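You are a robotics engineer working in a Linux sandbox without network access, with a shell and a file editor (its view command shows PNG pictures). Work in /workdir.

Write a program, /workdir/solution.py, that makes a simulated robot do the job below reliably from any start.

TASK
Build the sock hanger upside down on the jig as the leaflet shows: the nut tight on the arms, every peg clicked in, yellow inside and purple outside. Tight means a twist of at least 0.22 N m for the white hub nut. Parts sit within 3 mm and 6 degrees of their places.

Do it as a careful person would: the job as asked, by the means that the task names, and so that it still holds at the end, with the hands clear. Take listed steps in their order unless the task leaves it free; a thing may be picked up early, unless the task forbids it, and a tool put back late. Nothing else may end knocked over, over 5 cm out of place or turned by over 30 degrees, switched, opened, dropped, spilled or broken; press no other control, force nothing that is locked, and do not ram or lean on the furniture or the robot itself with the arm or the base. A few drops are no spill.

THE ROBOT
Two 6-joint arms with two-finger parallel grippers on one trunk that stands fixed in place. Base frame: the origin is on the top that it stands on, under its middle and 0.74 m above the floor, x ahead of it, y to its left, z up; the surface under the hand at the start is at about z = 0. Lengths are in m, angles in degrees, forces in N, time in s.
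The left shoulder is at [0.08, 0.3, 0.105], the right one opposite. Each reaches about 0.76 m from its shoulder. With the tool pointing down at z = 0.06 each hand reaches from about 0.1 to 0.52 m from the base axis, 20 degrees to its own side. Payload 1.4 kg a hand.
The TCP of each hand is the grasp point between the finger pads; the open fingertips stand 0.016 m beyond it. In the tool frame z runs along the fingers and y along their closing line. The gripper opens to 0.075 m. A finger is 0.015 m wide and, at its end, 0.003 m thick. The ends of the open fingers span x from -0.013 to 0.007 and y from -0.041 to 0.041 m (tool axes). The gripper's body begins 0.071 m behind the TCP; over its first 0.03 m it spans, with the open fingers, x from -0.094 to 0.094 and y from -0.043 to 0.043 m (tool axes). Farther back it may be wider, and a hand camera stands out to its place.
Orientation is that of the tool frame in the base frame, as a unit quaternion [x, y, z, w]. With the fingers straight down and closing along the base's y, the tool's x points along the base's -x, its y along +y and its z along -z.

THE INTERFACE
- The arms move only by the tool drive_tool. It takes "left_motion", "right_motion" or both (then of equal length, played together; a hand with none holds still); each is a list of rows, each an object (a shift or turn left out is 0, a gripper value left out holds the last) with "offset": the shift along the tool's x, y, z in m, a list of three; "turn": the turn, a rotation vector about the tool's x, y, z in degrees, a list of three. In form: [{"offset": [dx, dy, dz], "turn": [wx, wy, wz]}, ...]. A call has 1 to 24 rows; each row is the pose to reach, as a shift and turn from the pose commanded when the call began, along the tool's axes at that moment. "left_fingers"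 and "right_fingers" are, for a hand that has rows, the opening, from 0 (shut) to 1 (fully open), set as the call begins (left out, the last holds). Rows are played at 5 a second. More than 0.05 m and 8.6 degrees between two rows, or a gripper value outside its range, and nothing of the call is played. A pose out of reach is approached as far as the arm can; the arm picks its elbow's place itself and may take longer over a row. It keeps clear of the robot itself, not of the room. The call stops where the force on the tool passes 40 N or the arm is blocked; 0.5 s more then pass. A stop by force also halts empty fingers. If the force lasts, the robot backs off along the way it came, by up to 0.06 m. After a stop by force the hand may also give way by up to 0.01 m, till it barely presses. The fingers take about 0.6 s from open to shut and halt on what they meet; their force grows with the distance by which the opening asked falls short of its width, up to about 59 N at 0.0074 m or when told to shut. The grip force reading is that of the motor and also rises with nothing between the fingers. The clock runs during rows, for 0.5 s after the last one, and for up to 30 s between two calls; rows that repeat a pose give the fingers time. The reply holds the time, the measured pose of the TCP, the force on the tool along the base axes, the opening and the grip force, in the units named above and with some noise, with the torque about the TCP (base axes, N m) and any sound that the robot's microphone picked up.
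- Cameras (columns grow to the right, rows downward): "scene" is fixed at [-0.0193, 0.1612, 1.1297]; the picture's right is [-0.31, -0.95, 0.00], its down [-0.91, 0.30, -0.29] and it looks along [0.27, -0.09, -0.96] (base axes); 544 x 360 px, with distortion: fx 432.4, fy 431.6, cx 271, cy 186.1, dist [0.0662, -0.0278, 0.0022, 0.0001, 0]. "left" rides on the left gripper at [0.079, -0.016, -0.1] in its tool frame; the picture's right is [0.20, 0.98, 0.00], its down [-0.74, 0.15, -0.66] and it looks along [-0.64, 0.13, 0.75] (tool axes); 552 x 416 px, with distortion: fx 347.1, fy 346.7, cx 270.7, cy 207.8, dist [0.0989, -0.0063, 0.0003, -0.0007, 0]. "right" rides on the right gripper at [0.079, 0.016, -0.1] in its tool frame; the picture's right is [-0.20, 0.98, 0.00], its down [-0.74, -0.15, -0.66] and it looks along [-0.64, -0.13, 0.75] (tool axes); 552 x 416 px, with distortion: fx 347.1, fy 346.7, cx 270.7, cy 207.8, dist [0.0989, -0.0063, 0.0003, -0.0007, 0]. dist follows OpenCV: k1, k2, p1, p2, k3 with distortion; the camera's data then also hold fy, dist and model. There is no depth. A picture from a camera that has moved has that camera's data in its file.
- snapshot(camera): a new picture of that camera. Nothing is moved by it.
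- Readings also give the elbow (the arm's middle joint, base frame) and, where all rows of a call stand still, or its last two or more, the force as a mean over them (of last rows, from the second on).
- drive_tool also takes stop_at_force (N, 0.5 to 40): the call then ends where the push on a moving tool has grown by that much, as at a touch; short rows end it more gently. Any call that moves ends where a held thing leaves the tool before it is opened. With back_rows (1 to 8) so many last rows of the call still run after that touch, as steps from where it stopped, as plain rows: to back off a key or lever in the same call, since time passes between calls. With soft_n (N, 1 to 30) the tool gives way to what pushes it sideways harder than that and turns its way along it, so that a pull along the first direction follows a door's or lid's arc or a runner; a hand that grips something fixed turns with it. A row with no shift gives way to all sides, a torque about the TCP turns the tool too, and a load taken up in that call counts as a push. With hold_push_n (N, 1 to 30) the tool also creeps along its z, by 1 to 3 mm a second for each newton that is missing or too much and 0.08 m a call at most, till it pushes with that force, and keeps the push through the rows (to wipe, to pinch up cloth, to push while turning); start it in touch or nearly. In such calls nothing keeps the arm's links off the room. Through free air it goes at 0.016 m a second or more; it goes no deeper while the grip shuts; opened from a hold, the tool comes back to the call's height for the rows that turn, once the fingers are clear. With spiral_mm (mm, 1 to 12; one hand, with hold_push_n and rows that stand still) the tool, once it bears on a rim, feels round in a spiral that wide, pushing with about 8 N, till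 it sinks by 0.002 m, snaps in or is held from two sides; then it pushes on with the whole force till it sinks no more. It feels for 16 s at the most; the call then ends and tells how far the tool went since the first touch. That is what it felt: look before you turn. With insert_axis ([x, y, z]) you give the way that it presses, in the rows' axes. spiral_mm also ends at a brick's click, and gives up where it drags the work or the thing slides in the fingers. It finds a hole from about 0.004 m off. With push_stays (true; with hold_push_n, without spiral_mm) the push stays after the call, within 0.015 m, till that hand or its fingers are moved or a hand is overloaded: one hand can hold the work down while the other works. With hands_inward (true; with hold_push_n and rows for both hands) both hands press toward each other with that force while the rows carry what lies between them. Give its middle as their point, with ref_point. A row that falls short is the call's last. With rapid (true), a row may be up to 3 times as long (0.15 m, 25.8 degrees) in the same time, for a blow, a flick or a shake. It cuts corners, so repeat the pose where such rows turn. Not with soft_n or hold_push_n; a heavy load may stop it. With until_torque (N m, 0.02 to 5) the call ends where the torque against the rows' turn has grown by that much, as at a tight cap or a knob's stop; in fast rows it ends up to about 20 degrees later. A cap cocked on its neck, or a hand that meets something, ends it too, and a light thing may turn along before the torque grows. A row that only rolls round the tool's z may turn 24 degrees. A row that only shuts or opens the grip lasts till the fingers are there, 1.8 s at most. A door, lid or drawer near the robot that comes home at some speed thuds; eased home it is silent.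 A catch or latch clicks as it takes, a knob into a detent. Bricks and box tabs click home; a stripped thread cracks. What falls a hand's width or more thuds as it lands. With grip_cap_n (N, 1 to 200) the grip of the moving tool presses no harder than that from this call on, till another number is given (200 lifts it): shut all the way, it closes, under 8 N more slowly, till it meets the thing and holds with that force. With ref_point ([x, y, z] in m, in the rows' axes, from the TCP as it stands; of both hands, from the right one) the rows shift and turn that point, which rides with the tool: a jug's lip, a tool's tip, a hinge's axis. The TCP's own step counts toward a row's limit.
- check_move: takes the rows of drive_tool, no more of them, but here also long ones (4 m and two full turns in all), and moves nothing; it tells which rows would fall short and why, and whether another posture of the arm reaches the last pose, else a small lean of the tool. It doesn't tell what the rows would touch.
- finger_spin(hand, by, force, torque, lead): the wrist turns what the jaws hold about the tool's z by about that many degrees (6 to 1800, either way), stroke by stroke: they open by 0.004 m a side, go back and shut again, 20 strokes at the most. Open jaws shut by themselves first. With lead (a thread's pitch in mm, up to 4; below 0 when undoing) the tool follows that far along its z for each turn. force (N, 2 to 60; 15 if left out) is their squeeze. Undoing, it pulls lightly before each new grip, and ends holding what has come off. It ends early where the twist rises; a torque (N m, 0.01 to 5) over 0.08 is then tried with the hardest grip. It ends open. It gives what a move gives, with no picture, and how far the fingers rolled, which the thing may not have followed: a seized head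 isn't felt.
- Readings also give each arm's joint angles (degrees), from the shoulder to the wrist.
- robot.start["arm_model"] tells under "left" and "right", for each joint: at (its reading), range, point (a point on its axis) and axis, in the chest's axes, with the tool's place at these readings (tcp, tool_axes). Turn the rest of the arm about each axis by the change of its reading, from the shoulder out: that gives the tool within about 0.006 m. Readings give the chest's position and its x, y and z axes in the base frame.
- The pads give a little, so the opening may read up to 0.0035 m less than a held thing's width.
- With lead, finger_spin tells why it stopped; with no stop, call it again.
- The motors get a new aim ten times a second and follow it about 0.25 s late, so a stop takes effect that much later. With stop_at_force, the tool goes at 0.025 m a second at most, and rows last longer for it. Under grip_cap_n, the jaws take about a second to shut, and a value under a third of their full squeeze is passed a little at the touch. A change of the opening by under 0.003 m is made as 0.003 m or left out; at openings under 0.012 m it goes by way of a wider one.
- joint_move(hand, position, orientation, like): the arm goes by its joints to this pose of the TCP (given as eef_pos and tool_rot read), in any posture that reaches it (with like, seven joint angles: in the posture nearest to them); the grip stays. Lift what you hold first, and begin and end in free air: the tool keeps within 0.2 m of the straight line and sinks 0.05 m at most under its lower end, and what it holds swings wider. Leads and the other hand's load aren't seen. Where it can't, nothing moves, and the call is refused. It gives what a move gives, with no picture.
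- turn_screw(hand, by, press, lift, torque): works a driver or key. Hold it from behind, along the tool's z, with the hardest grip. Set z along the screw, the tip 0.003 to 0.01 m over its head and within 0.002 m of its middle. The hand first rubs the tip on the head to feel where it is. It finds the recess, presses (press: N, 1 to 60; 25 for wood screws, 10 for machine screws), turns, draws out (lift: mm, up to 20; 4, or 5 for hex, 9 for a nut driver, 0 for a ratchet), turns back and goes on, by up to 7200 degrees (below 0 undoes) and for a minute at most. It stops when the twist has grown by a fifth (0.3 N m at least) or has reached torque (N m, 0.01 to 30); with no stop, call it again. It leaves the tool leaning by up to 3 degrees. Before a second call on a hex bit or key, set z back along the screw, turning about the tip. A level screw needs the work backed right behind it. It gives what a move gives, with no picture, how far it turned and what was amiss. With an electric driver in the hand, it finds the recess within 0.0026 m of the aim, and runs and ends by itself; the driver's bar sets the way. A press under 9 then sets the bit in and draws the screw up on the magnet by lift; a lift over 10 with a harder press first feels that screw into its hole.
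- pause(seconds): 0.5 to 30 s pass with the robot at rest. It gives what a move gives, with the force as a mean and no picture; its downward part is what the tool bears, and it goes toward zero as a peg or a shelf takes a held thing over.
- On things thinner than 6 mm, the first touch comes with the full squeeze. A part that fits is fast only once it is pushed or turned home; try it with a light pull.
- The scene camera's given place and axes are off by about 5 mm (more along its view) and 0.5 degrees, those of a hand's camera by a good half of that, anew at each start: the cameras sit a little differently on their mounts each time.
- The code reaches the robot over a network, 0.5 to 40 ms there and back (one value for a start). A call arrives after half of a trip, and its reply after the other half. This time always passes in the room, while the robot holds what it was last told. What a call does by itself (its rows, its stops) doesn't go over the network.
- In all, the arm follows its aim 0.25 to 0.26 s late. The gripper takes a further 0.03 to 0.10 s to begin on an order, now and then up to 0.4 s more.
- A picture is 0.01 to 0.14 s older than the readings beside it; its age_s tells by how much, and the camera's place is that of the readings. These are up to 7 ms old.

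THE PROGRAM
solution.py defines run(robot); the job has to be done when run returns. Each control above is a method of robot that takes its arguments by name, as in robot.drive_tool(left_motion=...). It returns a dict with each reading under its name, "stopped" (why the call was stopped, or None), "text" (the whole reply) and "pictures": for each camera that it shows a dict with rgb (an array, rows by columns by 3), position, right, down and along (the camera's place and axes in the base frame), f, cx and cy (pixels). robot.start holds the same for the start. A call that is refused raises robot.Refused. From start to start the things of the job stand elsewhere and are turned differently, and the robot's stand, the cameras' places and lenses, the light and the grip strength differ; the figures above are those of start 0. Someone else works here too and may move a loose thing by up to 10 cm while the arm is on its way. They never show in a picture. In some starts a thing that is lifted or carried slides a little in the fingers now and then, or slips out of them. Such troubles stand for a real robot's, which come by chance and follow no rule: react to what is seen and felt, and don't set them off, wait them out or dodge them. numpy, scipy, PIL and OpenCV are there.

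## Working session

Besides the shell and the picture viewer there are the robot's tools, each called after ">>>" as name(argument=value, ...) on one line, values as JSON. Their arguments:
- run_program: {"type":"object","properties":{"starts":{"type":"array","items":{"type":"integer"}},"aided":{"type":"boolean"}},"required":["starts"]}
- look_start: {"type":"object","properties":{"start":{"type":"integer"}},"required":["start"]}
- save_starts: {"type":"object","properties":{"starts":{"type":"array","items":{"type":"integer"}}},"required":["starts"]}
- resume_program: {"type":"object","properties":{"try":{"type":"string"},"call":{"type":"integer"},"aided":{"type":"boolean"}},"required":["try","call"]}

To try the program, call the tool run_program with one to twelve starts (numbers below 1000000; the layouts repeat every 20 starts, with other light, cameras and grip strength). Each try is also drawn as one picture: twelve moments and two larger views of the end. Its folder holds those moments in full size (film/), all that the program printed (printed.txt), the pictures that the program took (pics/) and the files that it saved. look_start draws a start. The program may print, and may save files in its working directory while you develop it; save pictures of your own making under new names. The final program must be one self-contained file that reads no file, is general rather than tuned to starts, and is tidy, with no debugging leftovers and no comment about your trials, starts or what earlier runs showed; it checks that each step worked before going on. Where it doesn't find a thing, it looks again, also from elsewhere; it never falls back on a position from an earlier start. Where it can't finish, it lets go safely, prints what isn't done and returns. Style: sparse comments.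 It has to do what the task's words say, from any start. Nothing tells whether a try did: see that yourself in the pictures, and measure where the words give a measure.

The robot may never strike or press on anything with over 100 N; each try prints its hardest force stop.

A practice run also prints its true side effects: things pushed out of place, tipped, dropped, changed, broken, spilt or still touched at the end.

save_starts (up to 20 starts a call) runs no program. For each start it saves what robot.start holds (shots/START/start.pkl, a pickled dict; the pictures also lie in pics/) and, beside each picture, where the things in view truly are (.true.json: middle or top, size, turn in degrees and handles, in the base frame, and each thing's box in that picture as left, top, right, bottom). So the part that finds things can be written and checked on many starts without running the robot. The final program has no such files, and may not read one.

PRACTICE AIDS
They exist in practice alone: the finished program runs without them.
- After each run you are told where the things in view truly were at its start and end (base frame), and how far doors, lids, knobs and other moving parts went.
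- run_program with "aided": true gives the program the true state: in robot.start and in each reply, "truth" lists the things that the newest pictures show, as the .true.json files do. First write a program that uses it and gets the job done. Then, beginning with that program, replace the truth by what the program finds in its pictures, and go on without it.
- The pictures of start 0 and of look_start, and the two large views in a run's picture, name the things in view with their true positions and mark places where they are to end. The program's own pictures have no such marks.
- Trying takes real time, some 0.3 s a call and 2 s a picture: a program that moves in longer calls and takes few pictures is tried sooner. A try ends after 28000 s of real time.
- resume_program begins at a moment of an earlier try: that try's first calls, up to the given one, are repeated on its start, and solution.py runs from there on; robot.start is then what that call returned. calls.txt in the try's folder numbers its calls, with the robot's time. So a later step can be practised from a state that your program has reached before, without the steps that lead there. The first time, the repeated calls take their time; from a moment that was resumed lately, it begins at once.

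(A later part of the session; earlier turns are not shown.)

```bash
cd /workdir && cat src/vision.py && sed -n 1,300p src/world.py
```

```text
# ---------------------------------------------------------------- pictures

Edges = namedtuple("Edges", "points tangents lands contour rim share")
Fit = namedtuple("Fit", "pose step cov score count")


def ramp(values, zero, one):
    return np.clip((values - zero) / (one - zero), 0, 1)


class View:
    """An undistorted picture of a hand camera, with a soft mask for each colour."""

    def __init__(self, picture, hand):
        self.hand, self.posture = hand, hand.posture
        self.focal = np.array([picture["f"], picture.get("fy", picture["f"])])
        self.middle = np.array([picture["cx"], picture["cy"]])
        self.size = picture["rgb"].shape[1::-1]
        K = np.column_stack([np.eye(3, 2) * self.focal, (*self.middle, 1)])
        dist = np.array(picture.get("dist", np.zeros(5)), float)
        source = cv2.initUndistortRectifyMap(K, dist, None, K, self.size, cv2.CV_32FC2)[0]
        self.inside = ((source > 3) & (source < np.subtract(self.size, 4))).all(2)
        rgb = cv2.remap(np.float32(picture["rgb"]), source, None, cv2.INTER_CUBIC,
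                        borderMode=cv2.BORDER_REPLICATE)
        self.image = cv2.GaussianBlur(rgb, (0, 0), 0.7).clip(1)
        self.gripper = self.silhouette(hand.parts, 5)
        self.colours = self._classify(np.median(self.image[self.gripper], axis=0))

    def _classify(self, grey):
        rgb = self.image / grey
        hue, saturation, value = cv2.split(cv2.cvtColor(rgb, cv2.COLOR_RGB2HSV))
        self.warmth = (rgb[..., 0] - rgb[..., 2]) / value

        def tinted(centre, width, pale, full):
            return (ramp(abs(hue - centre), width + 4, width) * ramp(saturation, pale, full)
                    * ramp(value, 0.6, 0.9))

        around = cv2.morphologyEx(value * (self.warmth > 0.2), cv2.MORPH_CLOSE, np.ones((45, 45)))
        colours = {"teal": tinted(175, 32, 0.15, 0.3), "purple": tinted(272, 32, 0.25, 0.4),
                   "yellow": tinted(51, 13, 0.55, 0.72),
                   "white": ramp(self.warmth, 0.2, 0.1) * ramp(saturation, 0.33, 0.25)
                   * ramp(value, 1.3, 1.7) * ~self.gripper,
                   "black": ramp(value, 1.9, 1.4) * ramp(saturation, 0.35, 0.22),
                   "slot": ramp(value / around.clip(0.1), 0.8, 0.65) * ~self.gripper
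                   * (self.warmth > 0.15)}
        colours["pegs"] = np.maximum(colours["yellow"], colours["purple"])
        return {name: np.float32(mask) for name, mask in colours.items()}

    @property
    def camera(self):
        return self.hand.camera.pose

    def project(self, pts):
        seen = apply(inv(self.camera), pts)
        return seen[..., :2] / seen[..., 2:].clip(0.005) * self.focal + self.middle

    def pixels_per_metre(self, point):
        return self.focal[0] / max(apply(inv(self.camera), point)[2], 0.05)

    def ground(self, uv, height):
        """Where the rays through these pixels come down to a height."""
        camera = self.camera
        rays = (uv - self.middle) / self.focal @ camera[:3, :2].T + camera[:3, 2]
        return camera[:3, 3] + rays * (height - camera[2, 3]) / rays[..., 2:].clip(None, -0.01)

    def lookup(self, image, uv):
        u, v = np.moveaxis(np.clip(uv + 0.5, 0, np.subtract(self.size, 1)).astype(int), -1, 0)
        return image[v, u]

    def paint(self, canvas, shape, T, corner=(0, 0), scale=1.0):
        uv = (self.project(apply(T, shape.corners)) - corner) * scale
        for part in np.split(np.int32(uv.clip(-4000, 4000) * 8), shape.splits):
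            cv2.fillConvexPoly(canvas, cv2.convexHull(part), 1, shift=3)
        return canvas

    def silhouette(self, things, grow):
        canvas = np.zeros(self.size[::-1], np.uint8)
        for thing in things:
            self.paint(canvas, thing.kind.shape, thing.pose)
        return cv2.dilate(canvas, np.ones((2 * grow + 1, 2 * grow + 1))) > 0

    def _peaks(self, uv, normals, reach, colour, outer):
        """Places and strengths of the picture's edges along each normal."""
        steps = np.arange(-math.ceil(reach) - 2, math.ceil(reach) + 2.1, 0.5)
        grid = np.float32(uv[:, None] + normals[:, None] * steps[:, None])
        along = np.float32(normals[:, None, ::-1] * (1.2, -1.2))
        profile = sum(cv2.remap(self.image, grid + k * along, None, cv2.INTER_CUBIC,
                                borderMode=cv2.BORDER_REPLICATE) for k in (-1, 0, 1)) / 3
        slope = np.linalg.norm(profile[:, 4:-2] - profile[:, 2:-4], axis=2)
        before, here, after = slope[:, :-2], slope[:, 1:-1], slope[:, 2:]
        strength = ramp(here, 2.0, 8.0) * (here > before) * (here >= after)
        strength *= 0.6 + 0.4 * here / (here.max(1, keepdims=True) + 1e-6)
        if colour:
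            mask = cv2.remap(self.colours[colour], grid, None, cv2.INTER_LINEAR)
            strength *= mask[:, :-8] * (1 - 0.5 * mask[:, 8:] * outer[:, None])
        bend = np.minimum(before - 2 * here + after, -1e-6)
        return steps[4:-4] + np.clip(0.25 * (before - after) / bend, -0.3, 0.3), strength

    def fit(self, edges, colour, prior, cov, start, reach):
        """The pose near the prior that lays the model's edges on the picture's."""
        shift = inv(prior) @ start
        step = np.r_[shift[:3, 3], rotvec(shift[:3, :3]), 0.0]
        stiffness = np.eye(7) / 0.3 ** 2  # the seventh unknown is the bloom of bright outlines
        stiffness[:6, :6] = np.linalg.inv(cov)
        back = inv(self.camera)
        for width in np.geomspace(max(reach, 2.0), 1.5, 2 + int(2.5 * math.log(max(reach / 2, 1)))):
            T = nudged(prior, step[:6])
            uv, ahead, inward = self.project(apply(T, [
                edges.points, edges.points + edges.tangents, edges.points + 1e-4 * edges.lands]))
            normals = (ahead - uv)[:, ::-1] * (1, -1)
            normals *= np.where((normals * (inward - uv)).sum(1) > 0, -1, 1)[:, None]
            normals /= np.linalg.norm(normals, axis=1, keepdims=True) + 1e-9
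            seen = apply(back @ T, edges.points)
            depth = seen[:, 2:].clip(0.005)
            rate = np.column_stack([normals, -(normals * seen[:, :2] / depth).sum(1)])
            rate = rate * self.focal[0] / depth @ (back @ prior)[:3, :3]
            lever = edges.points @ rotation(step[3:6]).T
            J = np.column_stack([rate, np.cross(lever, rate), edges.contour])
            places, strength = self._peaks(uv, normals, 1.3 * width, colour,
                                           edges.contour & ~edges.rim)
            places += (J @ step)[:, None]
            for _ in range(3):
                match = strength * np.exp(-((places - (J @ step)[:, None]) / width) ** 2)
                best = np.arange(len(J)), match.argmax(1)
                weighted = J.T * match[best] * min(1, 80 / len(J)) / (0.4 * width) ** 2
                firmness = weighted @ J + stiffness
                step = np.linalg.solve(firmness, weighted @ places[best])
        return Fit(nudged(prior, step[:6]), step[:6], np.linalg.inv(firmness)[:6, :6],
                   match[best].mean(), len(J))


class Patch:
    """The part of a colour mask around a point, on which silhouettes are tried out."""

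    def __init__(self, view, mask, centre, radius, reach, hidden):
        self.view = view
        size = radius * view.pixels_per_metre(centre)
        self.scale = min(1.0, 40 / size)
        self.reach = math.ceil(reach * self.scale)
        half = math.ceil(1.5 * size * self.scale) + self.reach
        steps = np.arange(-half, half + 1) / self.scale
        uv = view.project(centre) + np.stack(np.meshgrid(steps, steps), -1)
        self.corner = uv[self.reach, self.reach]
        spots = view.ground(uv[1::3, 1::3], centre[2])
        clear = np.float32(~hidden(spots.reshape(-1, 3))).reshape(spots.shape[:2])
        inside, colour = view.lookup(view.inside, uv), view.lookup(mask, uv)
        self.clear = np.maximum(cv2.resize(clear, uv.shape[:2]), colour) * inside
        self.votes = (2 * colour - 1) * self.clear

    def match(self, marks, T):
        """Best shift of the marks: explained area, pose, share in sight and share in colour."""
        canvas = np.zeros(np.subtract(self.votes.shape, 2 * self.reach), np.float32)
        self.view.paint(canvas, marks, T, self.corner, self.scale)
        steps = np.linspace(-1, 1, 2 * self.reach + 1) ** 2
        area = canvas.sum() + 1e-6
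        gains = cv2.matchTemplate(self.votes, canvas, cv2.TM_CCORR)
        x, y = cv2.minMaxLoc(gains - 0.03 * area * (steps + steps[:, None]))[3]
        clear = (self.clear[y:y + len(canvas), x:x + len(canvas)] * canvas).sum() + 1e-6
        centre = apply(T, marks.centre)
        uv = self.view.project(centre) + (np.array([x, y]) - self.reach) / self.scale
        moved = shifted(T, self.view.ground(uv, centre[2]) - centre)
        return gains[y, x] / self.scale ** 2, moved, clear / area, (1 + gains[y, x] / clear) / 2


# ------------------------------------------------------- what is known where

Posture = namedtuple("Posture", "joints slack opening")

CAMERA_MOUNT = {
    "left": pose(rotation(np.radians((-34.36, -27.97, 74.7))), (0.079, -0.016, -0.1)),
    "right": pose(rotation(np.radians((-29.4, -36.2, 96.85))), (0.079, 0.016, -0.1))}
DRIFT = np.array([0.045, 0.03, 0.02, 0.035, 0.05, 0.03])
USUAL_JOINTS = np.array([0.0, 26.0, 75.0, 80.0, 90.0, 0.0])
SPOTS = np.mgrid[-0.05:0.8:0.015, -0.9:0.9:0.015, 0:1].reshape(3, -1).T


class Belief:
    """One Kalman filter over the arms' geometry and the poses of all things."""

    def __init__(self):
        self.nodes, self.cov = [], np.zeros((0, 0))

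    def enrol(self, node, size):
        self.nodes.append(node)
        self.cov = np.pad(self.cov, (0, size))
        return slice(len(self.cov) - size, len(self.cov))

    def reset(self, node, cov):
        self.cov[node.slot] = self.cov[:, node.slot] = 0
        self.cov[node.slot, node.slot] = cov

    def relative(self, thing, camera):
        """Sensitivity and covariance of a thing's pose as a camera sees it."""
        H = adjoint(inv(thing.pose)) @ (thing.jacobian() - camera.jacobian())
        return H, H @ self.cov @ H.T + thing.kind.noise

    def update(self, H, cov, fit):
        gain = np.linalg.solve(cov, H @ self.cov).T
        self.cov -= gain @ (cov - fit.cov) @ gain.T
        self.cov = (self.cov + self.cov.T) / 2
        change = gain @ fit.step
        for node in self.nodes:
            if node.known:
                node.correct(change[node.slot])


class Node:
    """An uncertain pose that rides on its parent's."""

    def __init__(self, belief, size=6):
        self.belief, self.slot = belief, belief.enrol(self, size)
        self.parent = self.local = None

    @property
    def known(self):
        return self.local is not None

    @property
    def pose(self):
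        return self.parent.pose @ self.local if self.parent else self.local

    def put(self, T, cov, axes=None, parent=None):
        self.parent, self.local = parent, inv(parent.pose) @ T if parent else T
        self.belief.reset(self, 0)
        self.loosen(cov, axes)

    def loosen(self, cov, axes=None):
        A = np.eye(6) if axes is None else adjoint(inv(self.pose) @ axes)
        self.belief.cov[self.slot, self.slot] += A @ cov @ A.T

    def jacobian(self):
        J = self.parent.jacobian() if self.parent else np.zeros((6, len(self.belief.cov)))
        J[:, self.slot] = self.own_jacobian()
        return J

    def own_jacobian(self):
        return adjoint(self.pose)

    def correct(self, change):
        self.local = nudged(self.local, change)


class Thing(Node):
    def __init__(self, belief, kind, colour):
        super().__init__(belief)
        self.kind, self.colour = kind, colour
        self.edge_colour = colour if kind.marks is kind.shape else None
        self.seen_in, self.share, self.clearest, self.mounted = None, 0.0, 0.0, False
        self.last_place = None

    def __str__(self):
        return f"{self.colour} peg" if self.kind is PEG else self.kind.name

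    @property
    def centre(self):
        return apply(self.pose, self.kind.shape.centre)

    @property
    def loose(self):
        return self.known and not self.mounted and not isinstance(self.parent, Linkage)

    def lay(self, T, shift, turn):
        """Take it to rest at T, give or take a shift (mm) and a turn on its support."""
        self.put(T, self.kind.play)
        self.loosen(spread(shift, shift, 0.1, 0.05, 0.05, turn), pose(None, self.centre))

    def relabel(self, twin):
        A, cov = adjoint(inv(twin)), self.belief.cov
        self.local = self.local @ twin
        cov[self.slot] = A @ cov[self.slot]
        cov[:, self.slot] = cov[:, self.slot] @ A.T

    def unsettle(self, shift):
        if isinstance(self.parent, Thing):
            return self.parent.unsettle(shift / 2)
        turn = math.degrees(shift / 1000 / self.kind.shape.radius)
        free = 1.0 if self.parent or self.kind is HUB else 0.1
        self.loosen(spread(shift, shift, free * shift, free * turn, free * turn, turn),
                    pose(None, self.centre))

    def forget(self):
        self.parent = self.local = self.seen_in = None
        self.mounted, self.clearest = False, 0.0


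class Linkage(Node):
    """An arm's true tool pose: each joint has an offset, a sag, a backlash and a drift."""

    def __init__(self, belief, side):
        super().__init__(belief, 24)
        self.side, self.foot = side, np.array([0.06, 0.3 * SIDE[side], 0.0])
        self.parent, self.camera = Node(belief), Node(belief)
        self.parent.local = spun(flat(0.002, 0, 0, 0), (0, 1, 0), -0.9, self.foot + 0.064 * UP)
        self.camera.parent, self.camera.local = self, CAMERA_MOUNT[side]
        tool, points, axes = chain(side, USUAL_JOINTS)
        self.recentring = -twists(points - tool[:3, 3], axes)[:3] * (0, 0, 0, 1, 0.8, 0.8)
        self.errors = np.zeros((4, 6))
        self.errors[0, 1:3], self.errors[2, 0] = 0.25, 0.09
        self.errors[1] = 0, 0.05, 0, 0.5, 1.27, 0
        self.parts = [Thing(belief, kind, "black") for kind in (*FINGERS, RAIL)]
        self.posture = None
        self.doubt()

    def doubt(self, share=1.0):
        """Give up all, or a share, of the trust in what has been learned about the arm."""
        if share == 1:
            for node in (self, self.parent, self.camera):
                self.belief.reset(node, 0)
        offset, sag = (0.6, 0.5, 0.5, 2, 1.6, 2.7), (0, 0.02, 0.02, 0.12, 0.2, 0.2)
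        deviations = share * np.r_[offset, sag, 0.04, [0.02] * 5, DRIFT]
        self.belief.cov[self.slot, self.slot] += np.diag(deviations ** 2)
        self.parent.loosen(share ** 2 * spread(4, 3, 2, 0.2, 0.4, 0), pose(None, self.foot))
        self.camera.loosen(share ** 2 * spread(2.7, 2.7, 4, 0.2, 0.2, 0.2))

    def read(self, reply):
        q = np.delete(reply[f"{self.side}_joint angles"], 2)
        tool, points, axes = chain(self.side, q)
        J = twists(points - tool[:3, 3], axes)[:3] * 1000
        miss = (reply[f"{self.side}_eef_pos"] - tool[:3, 3]) * 1000
        q = q + J.T @ np.linalg.solve(J @ J.T + 4 * np.eye(3), miss)
        slack = self.slack_at(q) if self.posture else np.zeros(6)
        self.take(Posture(q, slack, reply[f"{self.side}_gripper_width"]))

    def slack_at(self, q):
        return np.clip(self.posture.slack - (q - self.posture.joints) / 0.17, -1, 1)

    def drift_kept(self, q):
        return np.exp(-abs(q - self.posture.joints) / 3)

    def bias_at(self, q):
        causes = np.ones(6), gravity_torques(self.side, q), self.slack_at(q), self.drift_kept(q)
        return (self.errors * causes).sum(0)

    def take(self, posture):
        if self.posture:
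            kept = self.drift_kept(posture.joints)
            drift = np.arange(self.slot.stop - 6, self.slot.stop)
            self.errors[3] *= kept
            self.belief.cov[drift] *= kept[:, None]
            self.belief.cov[:, drift] *= kept
            self.belief.cov[drift, drift] += (1 - kept ** 2) * DRIFT ** 2
        self.posture = posture
        self.causes = np.array([np.ones(6), gravity_torques(self.side, posture.joints),
                                posture.slack, np.ones(6)])
        for part, s in zip(self.parts, (0.5, -0.5, 0)):
            part.parent, part.local = self, pose(None, (0, s * posture.opening, 0))
        self.correct(np.zeros(24))

    def correct(self, change):
        self.errors += change.reshape(4, 6)
        self.bias = (self.errors * self.causes).sum(0)
        tool, *self.joint_axes = chain(self.side, self.posture.joints + self.bias)
        self.local = shifted(tool, self.recentring @ self.errors[0])

    @property
    def base(self):
        return self.parent.pose @ pose(None, self.recentring @ self.errors[0])

    def own_jacobian(self):
        J = np.tile(twists(*self.joint_axes), 4) * self.causes.ravel()
        J[:3, :6] += self.recentring
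        return adjoint(self.parent.pose) @ J


def screened(eye, pts, things):
    blocked = np.zeros(len(pts), bool)
    for thing in things:
        back = inv(thing.pose)
        blocked |= thing.kind.shape.blocks(apply(back, eye), apply(back, pts))
    return blocked


def replayed(views):
    """Each view in turn, with its arm's model set back to the posture it had then."""
    for view in views:
        now = view.hand.posture
        view.hand.take(view.posture)
        yield view
        view.hand.take(now)


class World:
    """Finds the things in the hand cameras' pictures and keeps track of them."""

    def __init__(self, belief):
        self.belief, self.rng = belief, np.random.default_rng(0)
        self.jig, self.block = Thing(belief, JIG, "slot"), Thing(belief, BLOCK, "slot")
        self.tray, self.leaflet = Thing(belief, TRAY, "pegs"), Thing(belief, LEAFLET, "white")
        self.hub, self.nut = Thing(belief, HUB, "white"), Thing(belief, NUT, "white")
        self.arms = [Thing(belief, ARM, "teal") for _ in range(6)]
        self.pegs = [Thing(belief, PEG, colour) for colour in PEG_HOLES for _ in range(6)]
        self.parts = [self.hub, self.nut, *self.arms, *self.pegs]
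        self.things = [self.jig, *self.arms, self.block, self.hub, self.nut, *self.pegs,
                       self.tray, self.leaflet]
        self.former_places = []
        self.traces = {thing.colour: np.zeros((2, len(SPOTS))) for thing in self.things}

    def present(self):
        return [thing for thing in self.things if thing.known]

    def axes(self):
        """The jig's place, with x across the slot and away from the robot."""
        axes = self.jig.pose @ flat(0, 0, 0, 90)
        return axes @ flat(0, 0, 0, 0 if axes[:2, 0] @ (axes[:2, 3] + (0.3, 0)) > 0 else 180)

    def support(self, pts):
        """Height of the top under each point."""
        height = np.zeros(np.shape(pts)[:-1])
        for stand in (self.jig, self.block, self.tray):
            top = stand.kind.shape.high
            if stand.known:
                over = (abs(apply(inv(stand.pose), pts)) < top)[..., :2].all(-1)
                height = np.maximum(height, top[2] * over)
        return height[()]

    def sunk(self, part):
        """How far a part has to be lifted to come free of what it stands in."""
        upright = part.kind in (HUB, PEG) and part.pose[2, 2] > 0.9
        return -part.kind.shape.low[2] if upright else 0.0

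    def free_holes(self):
        pegs = [apply(inv(self.tray.pose), peg.centre) for peg in self.pegs if peg.known]
        return [hole for hole in TRAY_HOLES
                if np.linalg.norm(1000 * np.array(pegs) - hole - 15 * UP, axis=1).min() > 35]

    def hidden(self, view, skip, pts):
        others = [other for other in view.hand.parts + self.present() if other is not skip]
        return screened(view.camera[:3, 3], pts, others)

    def edges(self, view, thing, T):
        """The thing's edge samples that the view would show if it were at T."""
        shape, eye = thing.kind.shape, apply(inv(T), view.camera[:3, 3])
        index, contour, lands = shape.outline(eye)
        points, tangents = shape.points[index], shape.tangents[index]
        uv, ahead = view.project(apply(T, [points, points + tangents]))
        length = np.linalg.norm(ahead - uv, axis=1) * (points[:, 2] > thing.kind.fitted_above)
        use = np.flatnonzero(shape.rank[index] < length / (3 if thing.edge_colour else 5))
        use = use[~shape.blocks(eye, points[use])]
        total = max(len(use), 1)
        use = use[view.lookup(view.inside, uv[use])]
        use = use[~self.hidden(view, thing, apply(T, points[use]))]
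        return Edges(points[use], tangents[use], lands[use], contour[use], shape.rim[index[use]],
                     len(use) / total)

    def refine(self, view, thing, prior, cov, start, reach):
        for width in ([reach, 3] if reach > 5 else [reach]):
            edges = self.edges(view, thing, start)
            if len(edges.points) < 20:
                return None, edges.share
            fit = view.fit(edges, thing.edge_colour, prior, cov, start, width)
            start = fit.pose
        return fit, edges.share

    def patch(self, view, thing, centre, reach, mask=None):
        mask = view.colours[thing.colour] if mask is None else mask
        return Patch(view, mask, centre, thing.kind.marks.radius, reach,
                     functools.partial(self.hidden, view, thing))

    def track(self, view, thing, least_share=0.25):
        """Update a thing from a view: True if it is there, False if not, None if unclear."""
        T, kind = thing.pose, thing.kind
        probes = kind.shape.probes[::7]
```

```bash
cd /workdir && sed -n 301,600p src/world.py
```

```text
        uv = view.project(apply(T, probes))
        shown = view.lookup(view.inside, uv)
        far = np.linalg.norm(thing.centre - view.camera[:3, 3]) > 0.3 + 5 * kind.shape.radius
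        if far or shown.mean() < 0.6 * least_share:
            return None
        H, cov = self.belief.relative(thing, view.hand.camera)
        moves = [view.project(apply(nudged(T, d), probes[shown])) - uv[shown]
                 for d in np.linalg.cholesky(cov).T]
        doubt = min(2.5 * math.sqrt(np.square(moves).sum((0, 2)).mean()) + 1.5, 60)
        start, reach = T, doubt
        if kind is TRAY and doubt > 6 or (
                kind is PEG and doubt > 0.018 * view.pixels_per_metre(thing.centre)
                and isinstance(thing.parent, Thing)):
            return None
        if doubt > 9 and kind not in (*FINGERS, LEAFLET):
            patch = self.patch(view, thing, apply(T, kind.marks.centre), doubt)
            _, moved, share, cover = patch.match(kind.marks, T)
            if share > 0.6 and cover > 0.6:
                start, reach = moved, 6 + doubt / 5
            elif doubt > 18:
                return False if share > 0.8 and thing.edge_colour else None
        fit, share = self.refine(view, thing, T, cov, start, reach)
        if fit is None or share < least_share:
            return None
        surprise = fit.step @ np.linalg.solve(cov, fit.step)
        note("fit", view, thing, fit, share, doubt, surprise)  # DEV
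        if fit.score < kind.score * (0.75 + 0.25 * ramp(doubt, 3, 10)):
            return False if share > 0.7 else None
        if surprise > 30:
            thing.unsettle(1.0)
            view.hand.doubt(0.03)
            return None
        self.belief.update(H, cov, fit)
        thing.seen_in, thing.share = view, share
        return True

    def identify(self, view, thing):
        """Switch to a look-alike pose of the thing where that explains more of the view."""
        cov = self.belief.relative(thing, view.hand.camera)[1]
        twins, merits = [np.eye(4), *thing.kind.twins], []
        stands = [s for s in (self.jig, self.block) if s.known and thing.kind is HUB
                  and thing.pose[2, 2] > 0.9 and gap(s.pose, thing.pose)[0] < 0.1]
        for twin in twins:
            T, A = thing.pose @ twin, adjoint(inv(twin))
            fit, _ = self.refine(view, thing, T, A @ cov @ A.T, T, 4)
            merit = fit.count * (fit.score - 0.45 + 0.015 * (T[2, 2] > 0.9)) if fit else 0.0
            merits.append(merit + sum(50 * abs(s.pose[:3, 0] @ T[:3, 0]) for s in stands))
        merits[0] += 0.5
        thing.relabel(twins[np.argmax(merits)])

    def observe(self, view):
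        for thing in self.present() * 2:
            if thing.seen_in is not view and self.track(view, thing):
                clear = thing.share ** 2 * view.pixels_per_metre(thing.centre)
                if thing.kind.twins and not thing.parent and clear > 1.1 * thing.clearest:
                    thing.clearest = clear
                    self.identify(view, thing)

    def cover(self, view, thing):
        """Share of a thing's expected silhouette that has its colour, if that can be seen."""
        uv = np.argwhere(view.silhouette([thing], 0))[::7, ::-1]
        if len(uv) < 25 or np.linalg.norm(thing.centre - view.camera[:3, 3]) > 0.4:
            return None
        depth = apply(inv(view.camera), thing.centre)[2] + 0.5 * thing.kind.shape.radius
        rays = np.column_stack([(uv - view.middle) / view.focal, np.ones(len(uv))])
        pts, floor = apply(view.camera, rays * depth), self.support(thing.centre) + 0.003
        pts = np.where(pts[:, 2:] < floor, view.ground(uv, floor), pts)
        shown = view.lookup(view.inside, uv) & ~self.hidden(view, thing, pts)
        shown &= view.lookup(view.colours["black"], uv) < 0.5
        if depth < 0.05 or shown.mean() < 0.7 or not view.lookup(view.inside, uv).all():
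            return None
        return view.lookup(view.colours[thing.colour], uv[shown]).mean()

    def update(self, view):
        """Take in a new view: measure what is known, drop what has gone, find what is missing."""
        self.observe(view)
        for part in self.parts:
            if part.known and part.seen_in is not view and part.loose:
                cover = self.cover(view, part)
                if cover is not None and cover < 0.25:
                    note("gone", part, cover)  # DEV
                    self.lose(part)
        self.discover(view, [*self.parts, self.block])
        if self.hub.loose and self.sunk(self.hub) and not self.block.known:
            self.locate_block([view])

    def discover(self, view, things):
        """Try the missing ones of these things on the blobs that nothing known explains."""
        for colour in dict.fromkeys(thing.colour for thing in things if not thing.known):
            alike = [t for t in self.present() if t.edge_colour == colour or t is self.leaflet]
            mask = view.colours[colour] * view.inside * ~view.silhouette(alike, 3)
            solid = cv2.morphologyEx(np.uint8(mask > 0.5), cv2.MORPH_OPEN, np.ones((3, 3)))
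            count, labels = cv2.connectedComponents(cv2.dilate(solid, np.ones((5, 5))))
            areas = np.bincount(labels[solid > 0], minlength=count)
            unexplained = np.zeros(mask.shape, bool)
            for label in [k for k in np.argsort(-areas)[:12] if areas[k] > 30]:
                blob = (labels == label) * mask
                missing = {t.kind: t for t in things if t.colour == colour and not t.known}
                guesses = [(*match, thing) for thing in missing.values()
                           for match in self._guess(view, thing, blob)]
                if guesses and not self._explain(view, guesses, blob.sum()):
                    unexplained |= labels == label
            spots = SPOTS + UP * (self.support(SPOTS)[:, None] + 0.014)
            uv = view.project(spots)
            shown = view.lookup(view.inside, uv)
            shown[shown] = ~self.hidden(view, None, spots[shown])
            weight = shown * (0.06 / np.square(spots - view.camera[:3, 3]).sum(1)).clip(0, 1)
            self.traces[colour] += weight * view.lookup(unexplained, uv), weight

    def lose(self, part):
        part.last_place = part.centre
        part.forget()
        self.traces[part.colour] *= np.linalg.norm((SPOTS - part.last_place)[:, :2], axis=1) > 0.3

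    def likely_spot(self, part, tried):
        """Where to look for a part: at unexplained colour, else where nobody has looked yet."""
        origin = self.jig.centre if part.last_place is None else part.last_place
        reach = 0.35 if part.last_place is None else 0.1
        prior = 0.12 / (1 + np.square((SPOTS - origin)[:, :2] / reach).sum(1))
        hits, looks = self.traces[part.colour]
        chance = (hits + prior) / (looks + 0.4)
        spots = SPOTS + UP * (self.support(SPOTS)[:, None] + 0.014)
        for spot in tried:
            chance *= 1 - 0.6 * np.exp(-np.square((spots - spot) / 0.05).sum(1))
        chance *= STAND.distance(spots) > 0.005
        chance *= np.hypot(SPOTS[:, 0] - 0.06, abs(SPOTS[:, 1]) - 0.3) < 0.78
        chance *= apply(inv(self.axes()), spots)[:, 0] < 0.36
        if self.leaflet.known:
            x, y, _ = apply(inv(self.leaflet.pose), spots).T
            chance *= (x < -0.01) | (abs(y) > 0.23)
        return spots[chance.argmax()]

    def _explain(self, view, guesses, area):
        guesses = [g for g in guesses if g[0] > 0.25 * area and g[2] > 0.75 and g[3] > 0.7]
        guesses.sort(key=lambda guess: -guess[0])
        best = None
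        for gain, T, _, _, thing in guesses[:6 + len(guesses) // 10]:
            thing.lay(T, 5, 5)
            cov = self.belief.relative(thing, view.hand.camera)[1]
            fit, _ = self.refine(view, thing, T, cov, T, 8 if thing.edge_colour else 20)
            thing.forget()
            merit = fit.score / thing.kind.score + gain / area if fit else 0
            if fit and (best is None or merit > best[0]):
                best = merit, thing, T, fit.pose
        if best is None:
            return False
        _, thing, T, fitted = best
        centre, goal = (apply(U, thing.kind.marks.centre) for U in (T, fitted))
        axis = 2 if math.hypot(*T[:2, 2]) > 0.5 else 0
        T = spun(T, UP, heading(fitted[:3, axis]) - heading(T[:3, axis]), centre)
        if thing.kind is HUB:
            T = T @ flat(0, 0, 0, heading(T[:3, :3].T @ fitted[:3, 0]))
        thing.lay(shifted(T, view.ground(view.project(goal), centre[2]) - centre), 2, 2)
        self.identify(view, thing)
        thing.lay(thing.pose, 30, 6)
        least_share = 0.3 if thing is self.jig else 0.55
        if not self._crowded(view, thing) and self.track(view, thing, least_share):
            note("found", view, thing)  # DEV
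            return True
        thing.forget()
        return False

    def _crowded(self, view, thing):
        reach = 0.04 if thing.kind is ARM else 0.008
        return any(other is not thing and other.kind is thing.kind and other.seen_in is not view
                   and np.linalg.norm(other.centre - thing.centre) < reach
                   for other in self.present())

    def _guess(self, view, thing, blob):
        uv, area = np.argwhere(blob > 0.5).mean(0)[::-1], blob.sum()
        kind, floor = thing.kind, 0.0
        if thing in self.parts:
            floor = next(top for top in (JIG_TOP / 1000, TRAY_TOP / 1000, 0.0)
                         if not top or self.support(view.ground(uv, top + 0.01)) == top)
        patches = {}
        for rest in kind.rests:
            standing = kind is HUB and rest[2, 2] > 0.9
            rest = shifted(rest, UP * (max(floor, BLOCK_TOP / 1000) if standing else floor))
            height = round(apply(rest, kind.marks.centre)[2], 3)
            spot = view.ground(uv, height)
            size = area / (kind.marks.radius * view.pixels_per_metre(spot)) ** 2
            if not (0.02 < size < 4 and np.linalg.norm(spot - view.hand.foot) < 0.85):
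                continue
            if height not in patches:
                reach = 0.45 * kind.marks.radius * view.pixels_per_metre(spot)
                patches[height] = self.patch(view, thing, spot, reach, blob)
            round_one = kind is NUT and abs(rest[2, 2]) > 0.9
            step = 360 if round_one else 15 if thing.colour == "white" else 6
            for yaw in range(0, kind.period, step):
                yield patches[height].match(kind.marks, flat(*spot[:2], 0, yaw) @ rest)

    def locate_tray(self, views):
        """Search for the tray's pattern of pegs, and tell the colour in each hole."""
        cell = 0.005
        grid = np.moveaxis(np.mgrid[-0.1:0.8:cell, -0.8:0.8:cell, 0.045:0.061:0.015], 0, -1)
        yellow = purple = looks = 0.0
        for view in replayed(views):
            uv = view.project(grid)
            weight = view.lookup(view.inside & ~view.gripper, uv)
            weight = weight / np.square(grid - view.camera[:3, 3]).sum(-1)
            yellow += (view.lookup(view.colours["yellow"], uv) * weight).sum(-1)
            purple += (view.lookup(view.colours["purple"], uv) * weight).sum(-1)
            looks += weight.sum(-1)
        shade = cv2.GaussianBlur((yellow - purple) / (looks + 10), (0, 0), 1)
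        best = (0.15, None, None)
        for yaw in range(0, 180, 2):
            holes = np.round(apply(flat(0, 0, 0, yaw), TRAY_HOLES)[:, :2] / 1000 / cell).astype(int)
            score = np.mean([np.roll(abs(shade), -hole, (0, 1)) for hole in holes], axis=0)
            at = np.unravel_index(score.argmax(), score.shape)
            if score[at] > best[0]:
                best = score[at], flat(*grid[at][0, :2], 0, yaw), (holes + at) % shade.shape
        note("tray", best[0])  # DEV
        if best[1] is not None:
            self.tray.lay(best[1], 5, 2)
            for peg, k in zip(self.pegs, np.argsort(-shade[tuple(best[2].T)])):
                self.stand_in_tray(peg, k)

    def stand_in_tray(self, peg, k):
        hole = self.tray.pose @ pose(None, np.divide(TRAY_HOLES[k], 1000))
        peg.put(hole, spread(0.3, 0.3, 0.1, 0.7, 0.7, 3), parent=self.tray)

    def locate_leaflet(self, views):
        """Search behind the jig for the sheet, which is cooler in tone than all around it."""
        def border(x0, x1, y0, y1, out):
            loop = oblong(x0 - out, x1 + out, y0 - out, y1 + out, 0)
            return np.concatenate(np.linspace(loop, np.roll(loop, -1, 0), 7)[1:-1])

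        pairs = [np.concatenate([border(*LEAFLET_SHEET, out), border(*LEAFLET_SQUARE, -out)])
                 for out in (-6, 9)]
        axes = self.axes()
        poses = np.array([axes @ flat(x, y, 0, yaw) for x in np.arange(0.13, 0.31, 0.008)
                          for y in np.arange(-0.24, 0.245, 0.01) for yaw in range(-15, 16, 3)])
        pts = apply(LEAFLET_FACE, pairs) / 1000
        pts = np.einsum("nij,abj->anbi", poses[:, :3, :3], pts) + poses[:, None, :3, 3]
        score = np.zeros(len(poses))
        for view in replayed(views):
            if view.lookup(view.inside, view.project(pts[0, ::50])).mean() > 0.2:
                uv = view.project(pts)
                usable = view.inside & ~view.gripper & ~view.silhouette([self.jig], 2)
                paper, beside = view.lookup(view.warmth, uv)
                contrast = np.clip(beside - paper, -0.15, 0.15) * (paper < 0.1)
                score += (contrast * view.lookup(usable, uv).all(0)).sum(1)
        note("leaflet", score.max(), np.percentile(score, 99))  # DEV
        if score.max() > 2:
            self.leaflet.lay(poses[score.argmax()], 5, 1.5)

    def locate_block(self, views):
        """Search for the block under a standing hub, which hides its slot."""
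        best = (BLOCK.score, None)
        for view in replayed(views):
            if not self.track(view, self.hub, 0.7):
                continue
            for yaw, (x, y) in itertools.product((0, 60, 120), [(0, 0)] + [
                    (x, y) for x in np.linspace(-0.045, 0.045, 7) for y in (-0.037, 0.037)]):
                T = flat(*self.hub.pose[:2, 3], 0, heading(self.hub.pose[:3, 0]) + yaw)
                T = T @ flat(x, y, 0, 0)
                fit, share = self.refine(view, self.block, T, spread(6, 6, 0.5, 0.2, 0.2, 4), T, 12)
                if fit and share > 0.3 and fit.score > best[0]:
                    best = fit.score, flat(*fit.pose[:2, 3], 0, heading(fit.pose[:3, 0]))
        if best[1] is not None:
            self.block.lay(best[1], 2, 2)
            self.hub.clearest = 0.0

    def digest(self, views, wanted):
        """Calibrate the arms afresh from a set of views, and map the table."""
        for hand in {view.hand for view in views}:
            hand.doubt()
        for thing in self.present():
            if thing in wanted:
                thing.forget()
                self.traces[thing.colour] *= 0
            elif not thing.parent:
                thing.lay(thing.pose, 4, 1.5)
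        for view in replayed(views):
            if view.posture.opening > 0.03:
                for finger in view.hand.parts[:2]:
                    self.track(view, finger)
            self.observe(view)
            self.discover(view, wanted)

    def survey(self, views):
        self.digest(views, [*self.arms, self.jig, self.block])
        self.locate_tray(views)
        if self.jig.known:
            self.locate_leaflet(views)
        self.digest(views, [*self.arms, self.hub, self.nut])
        if self.hub.known and self.hub.pose[2, 2] > 0.9 and not self.block.known:
            self.locate_block(views)
        self.digest(views, [])
```

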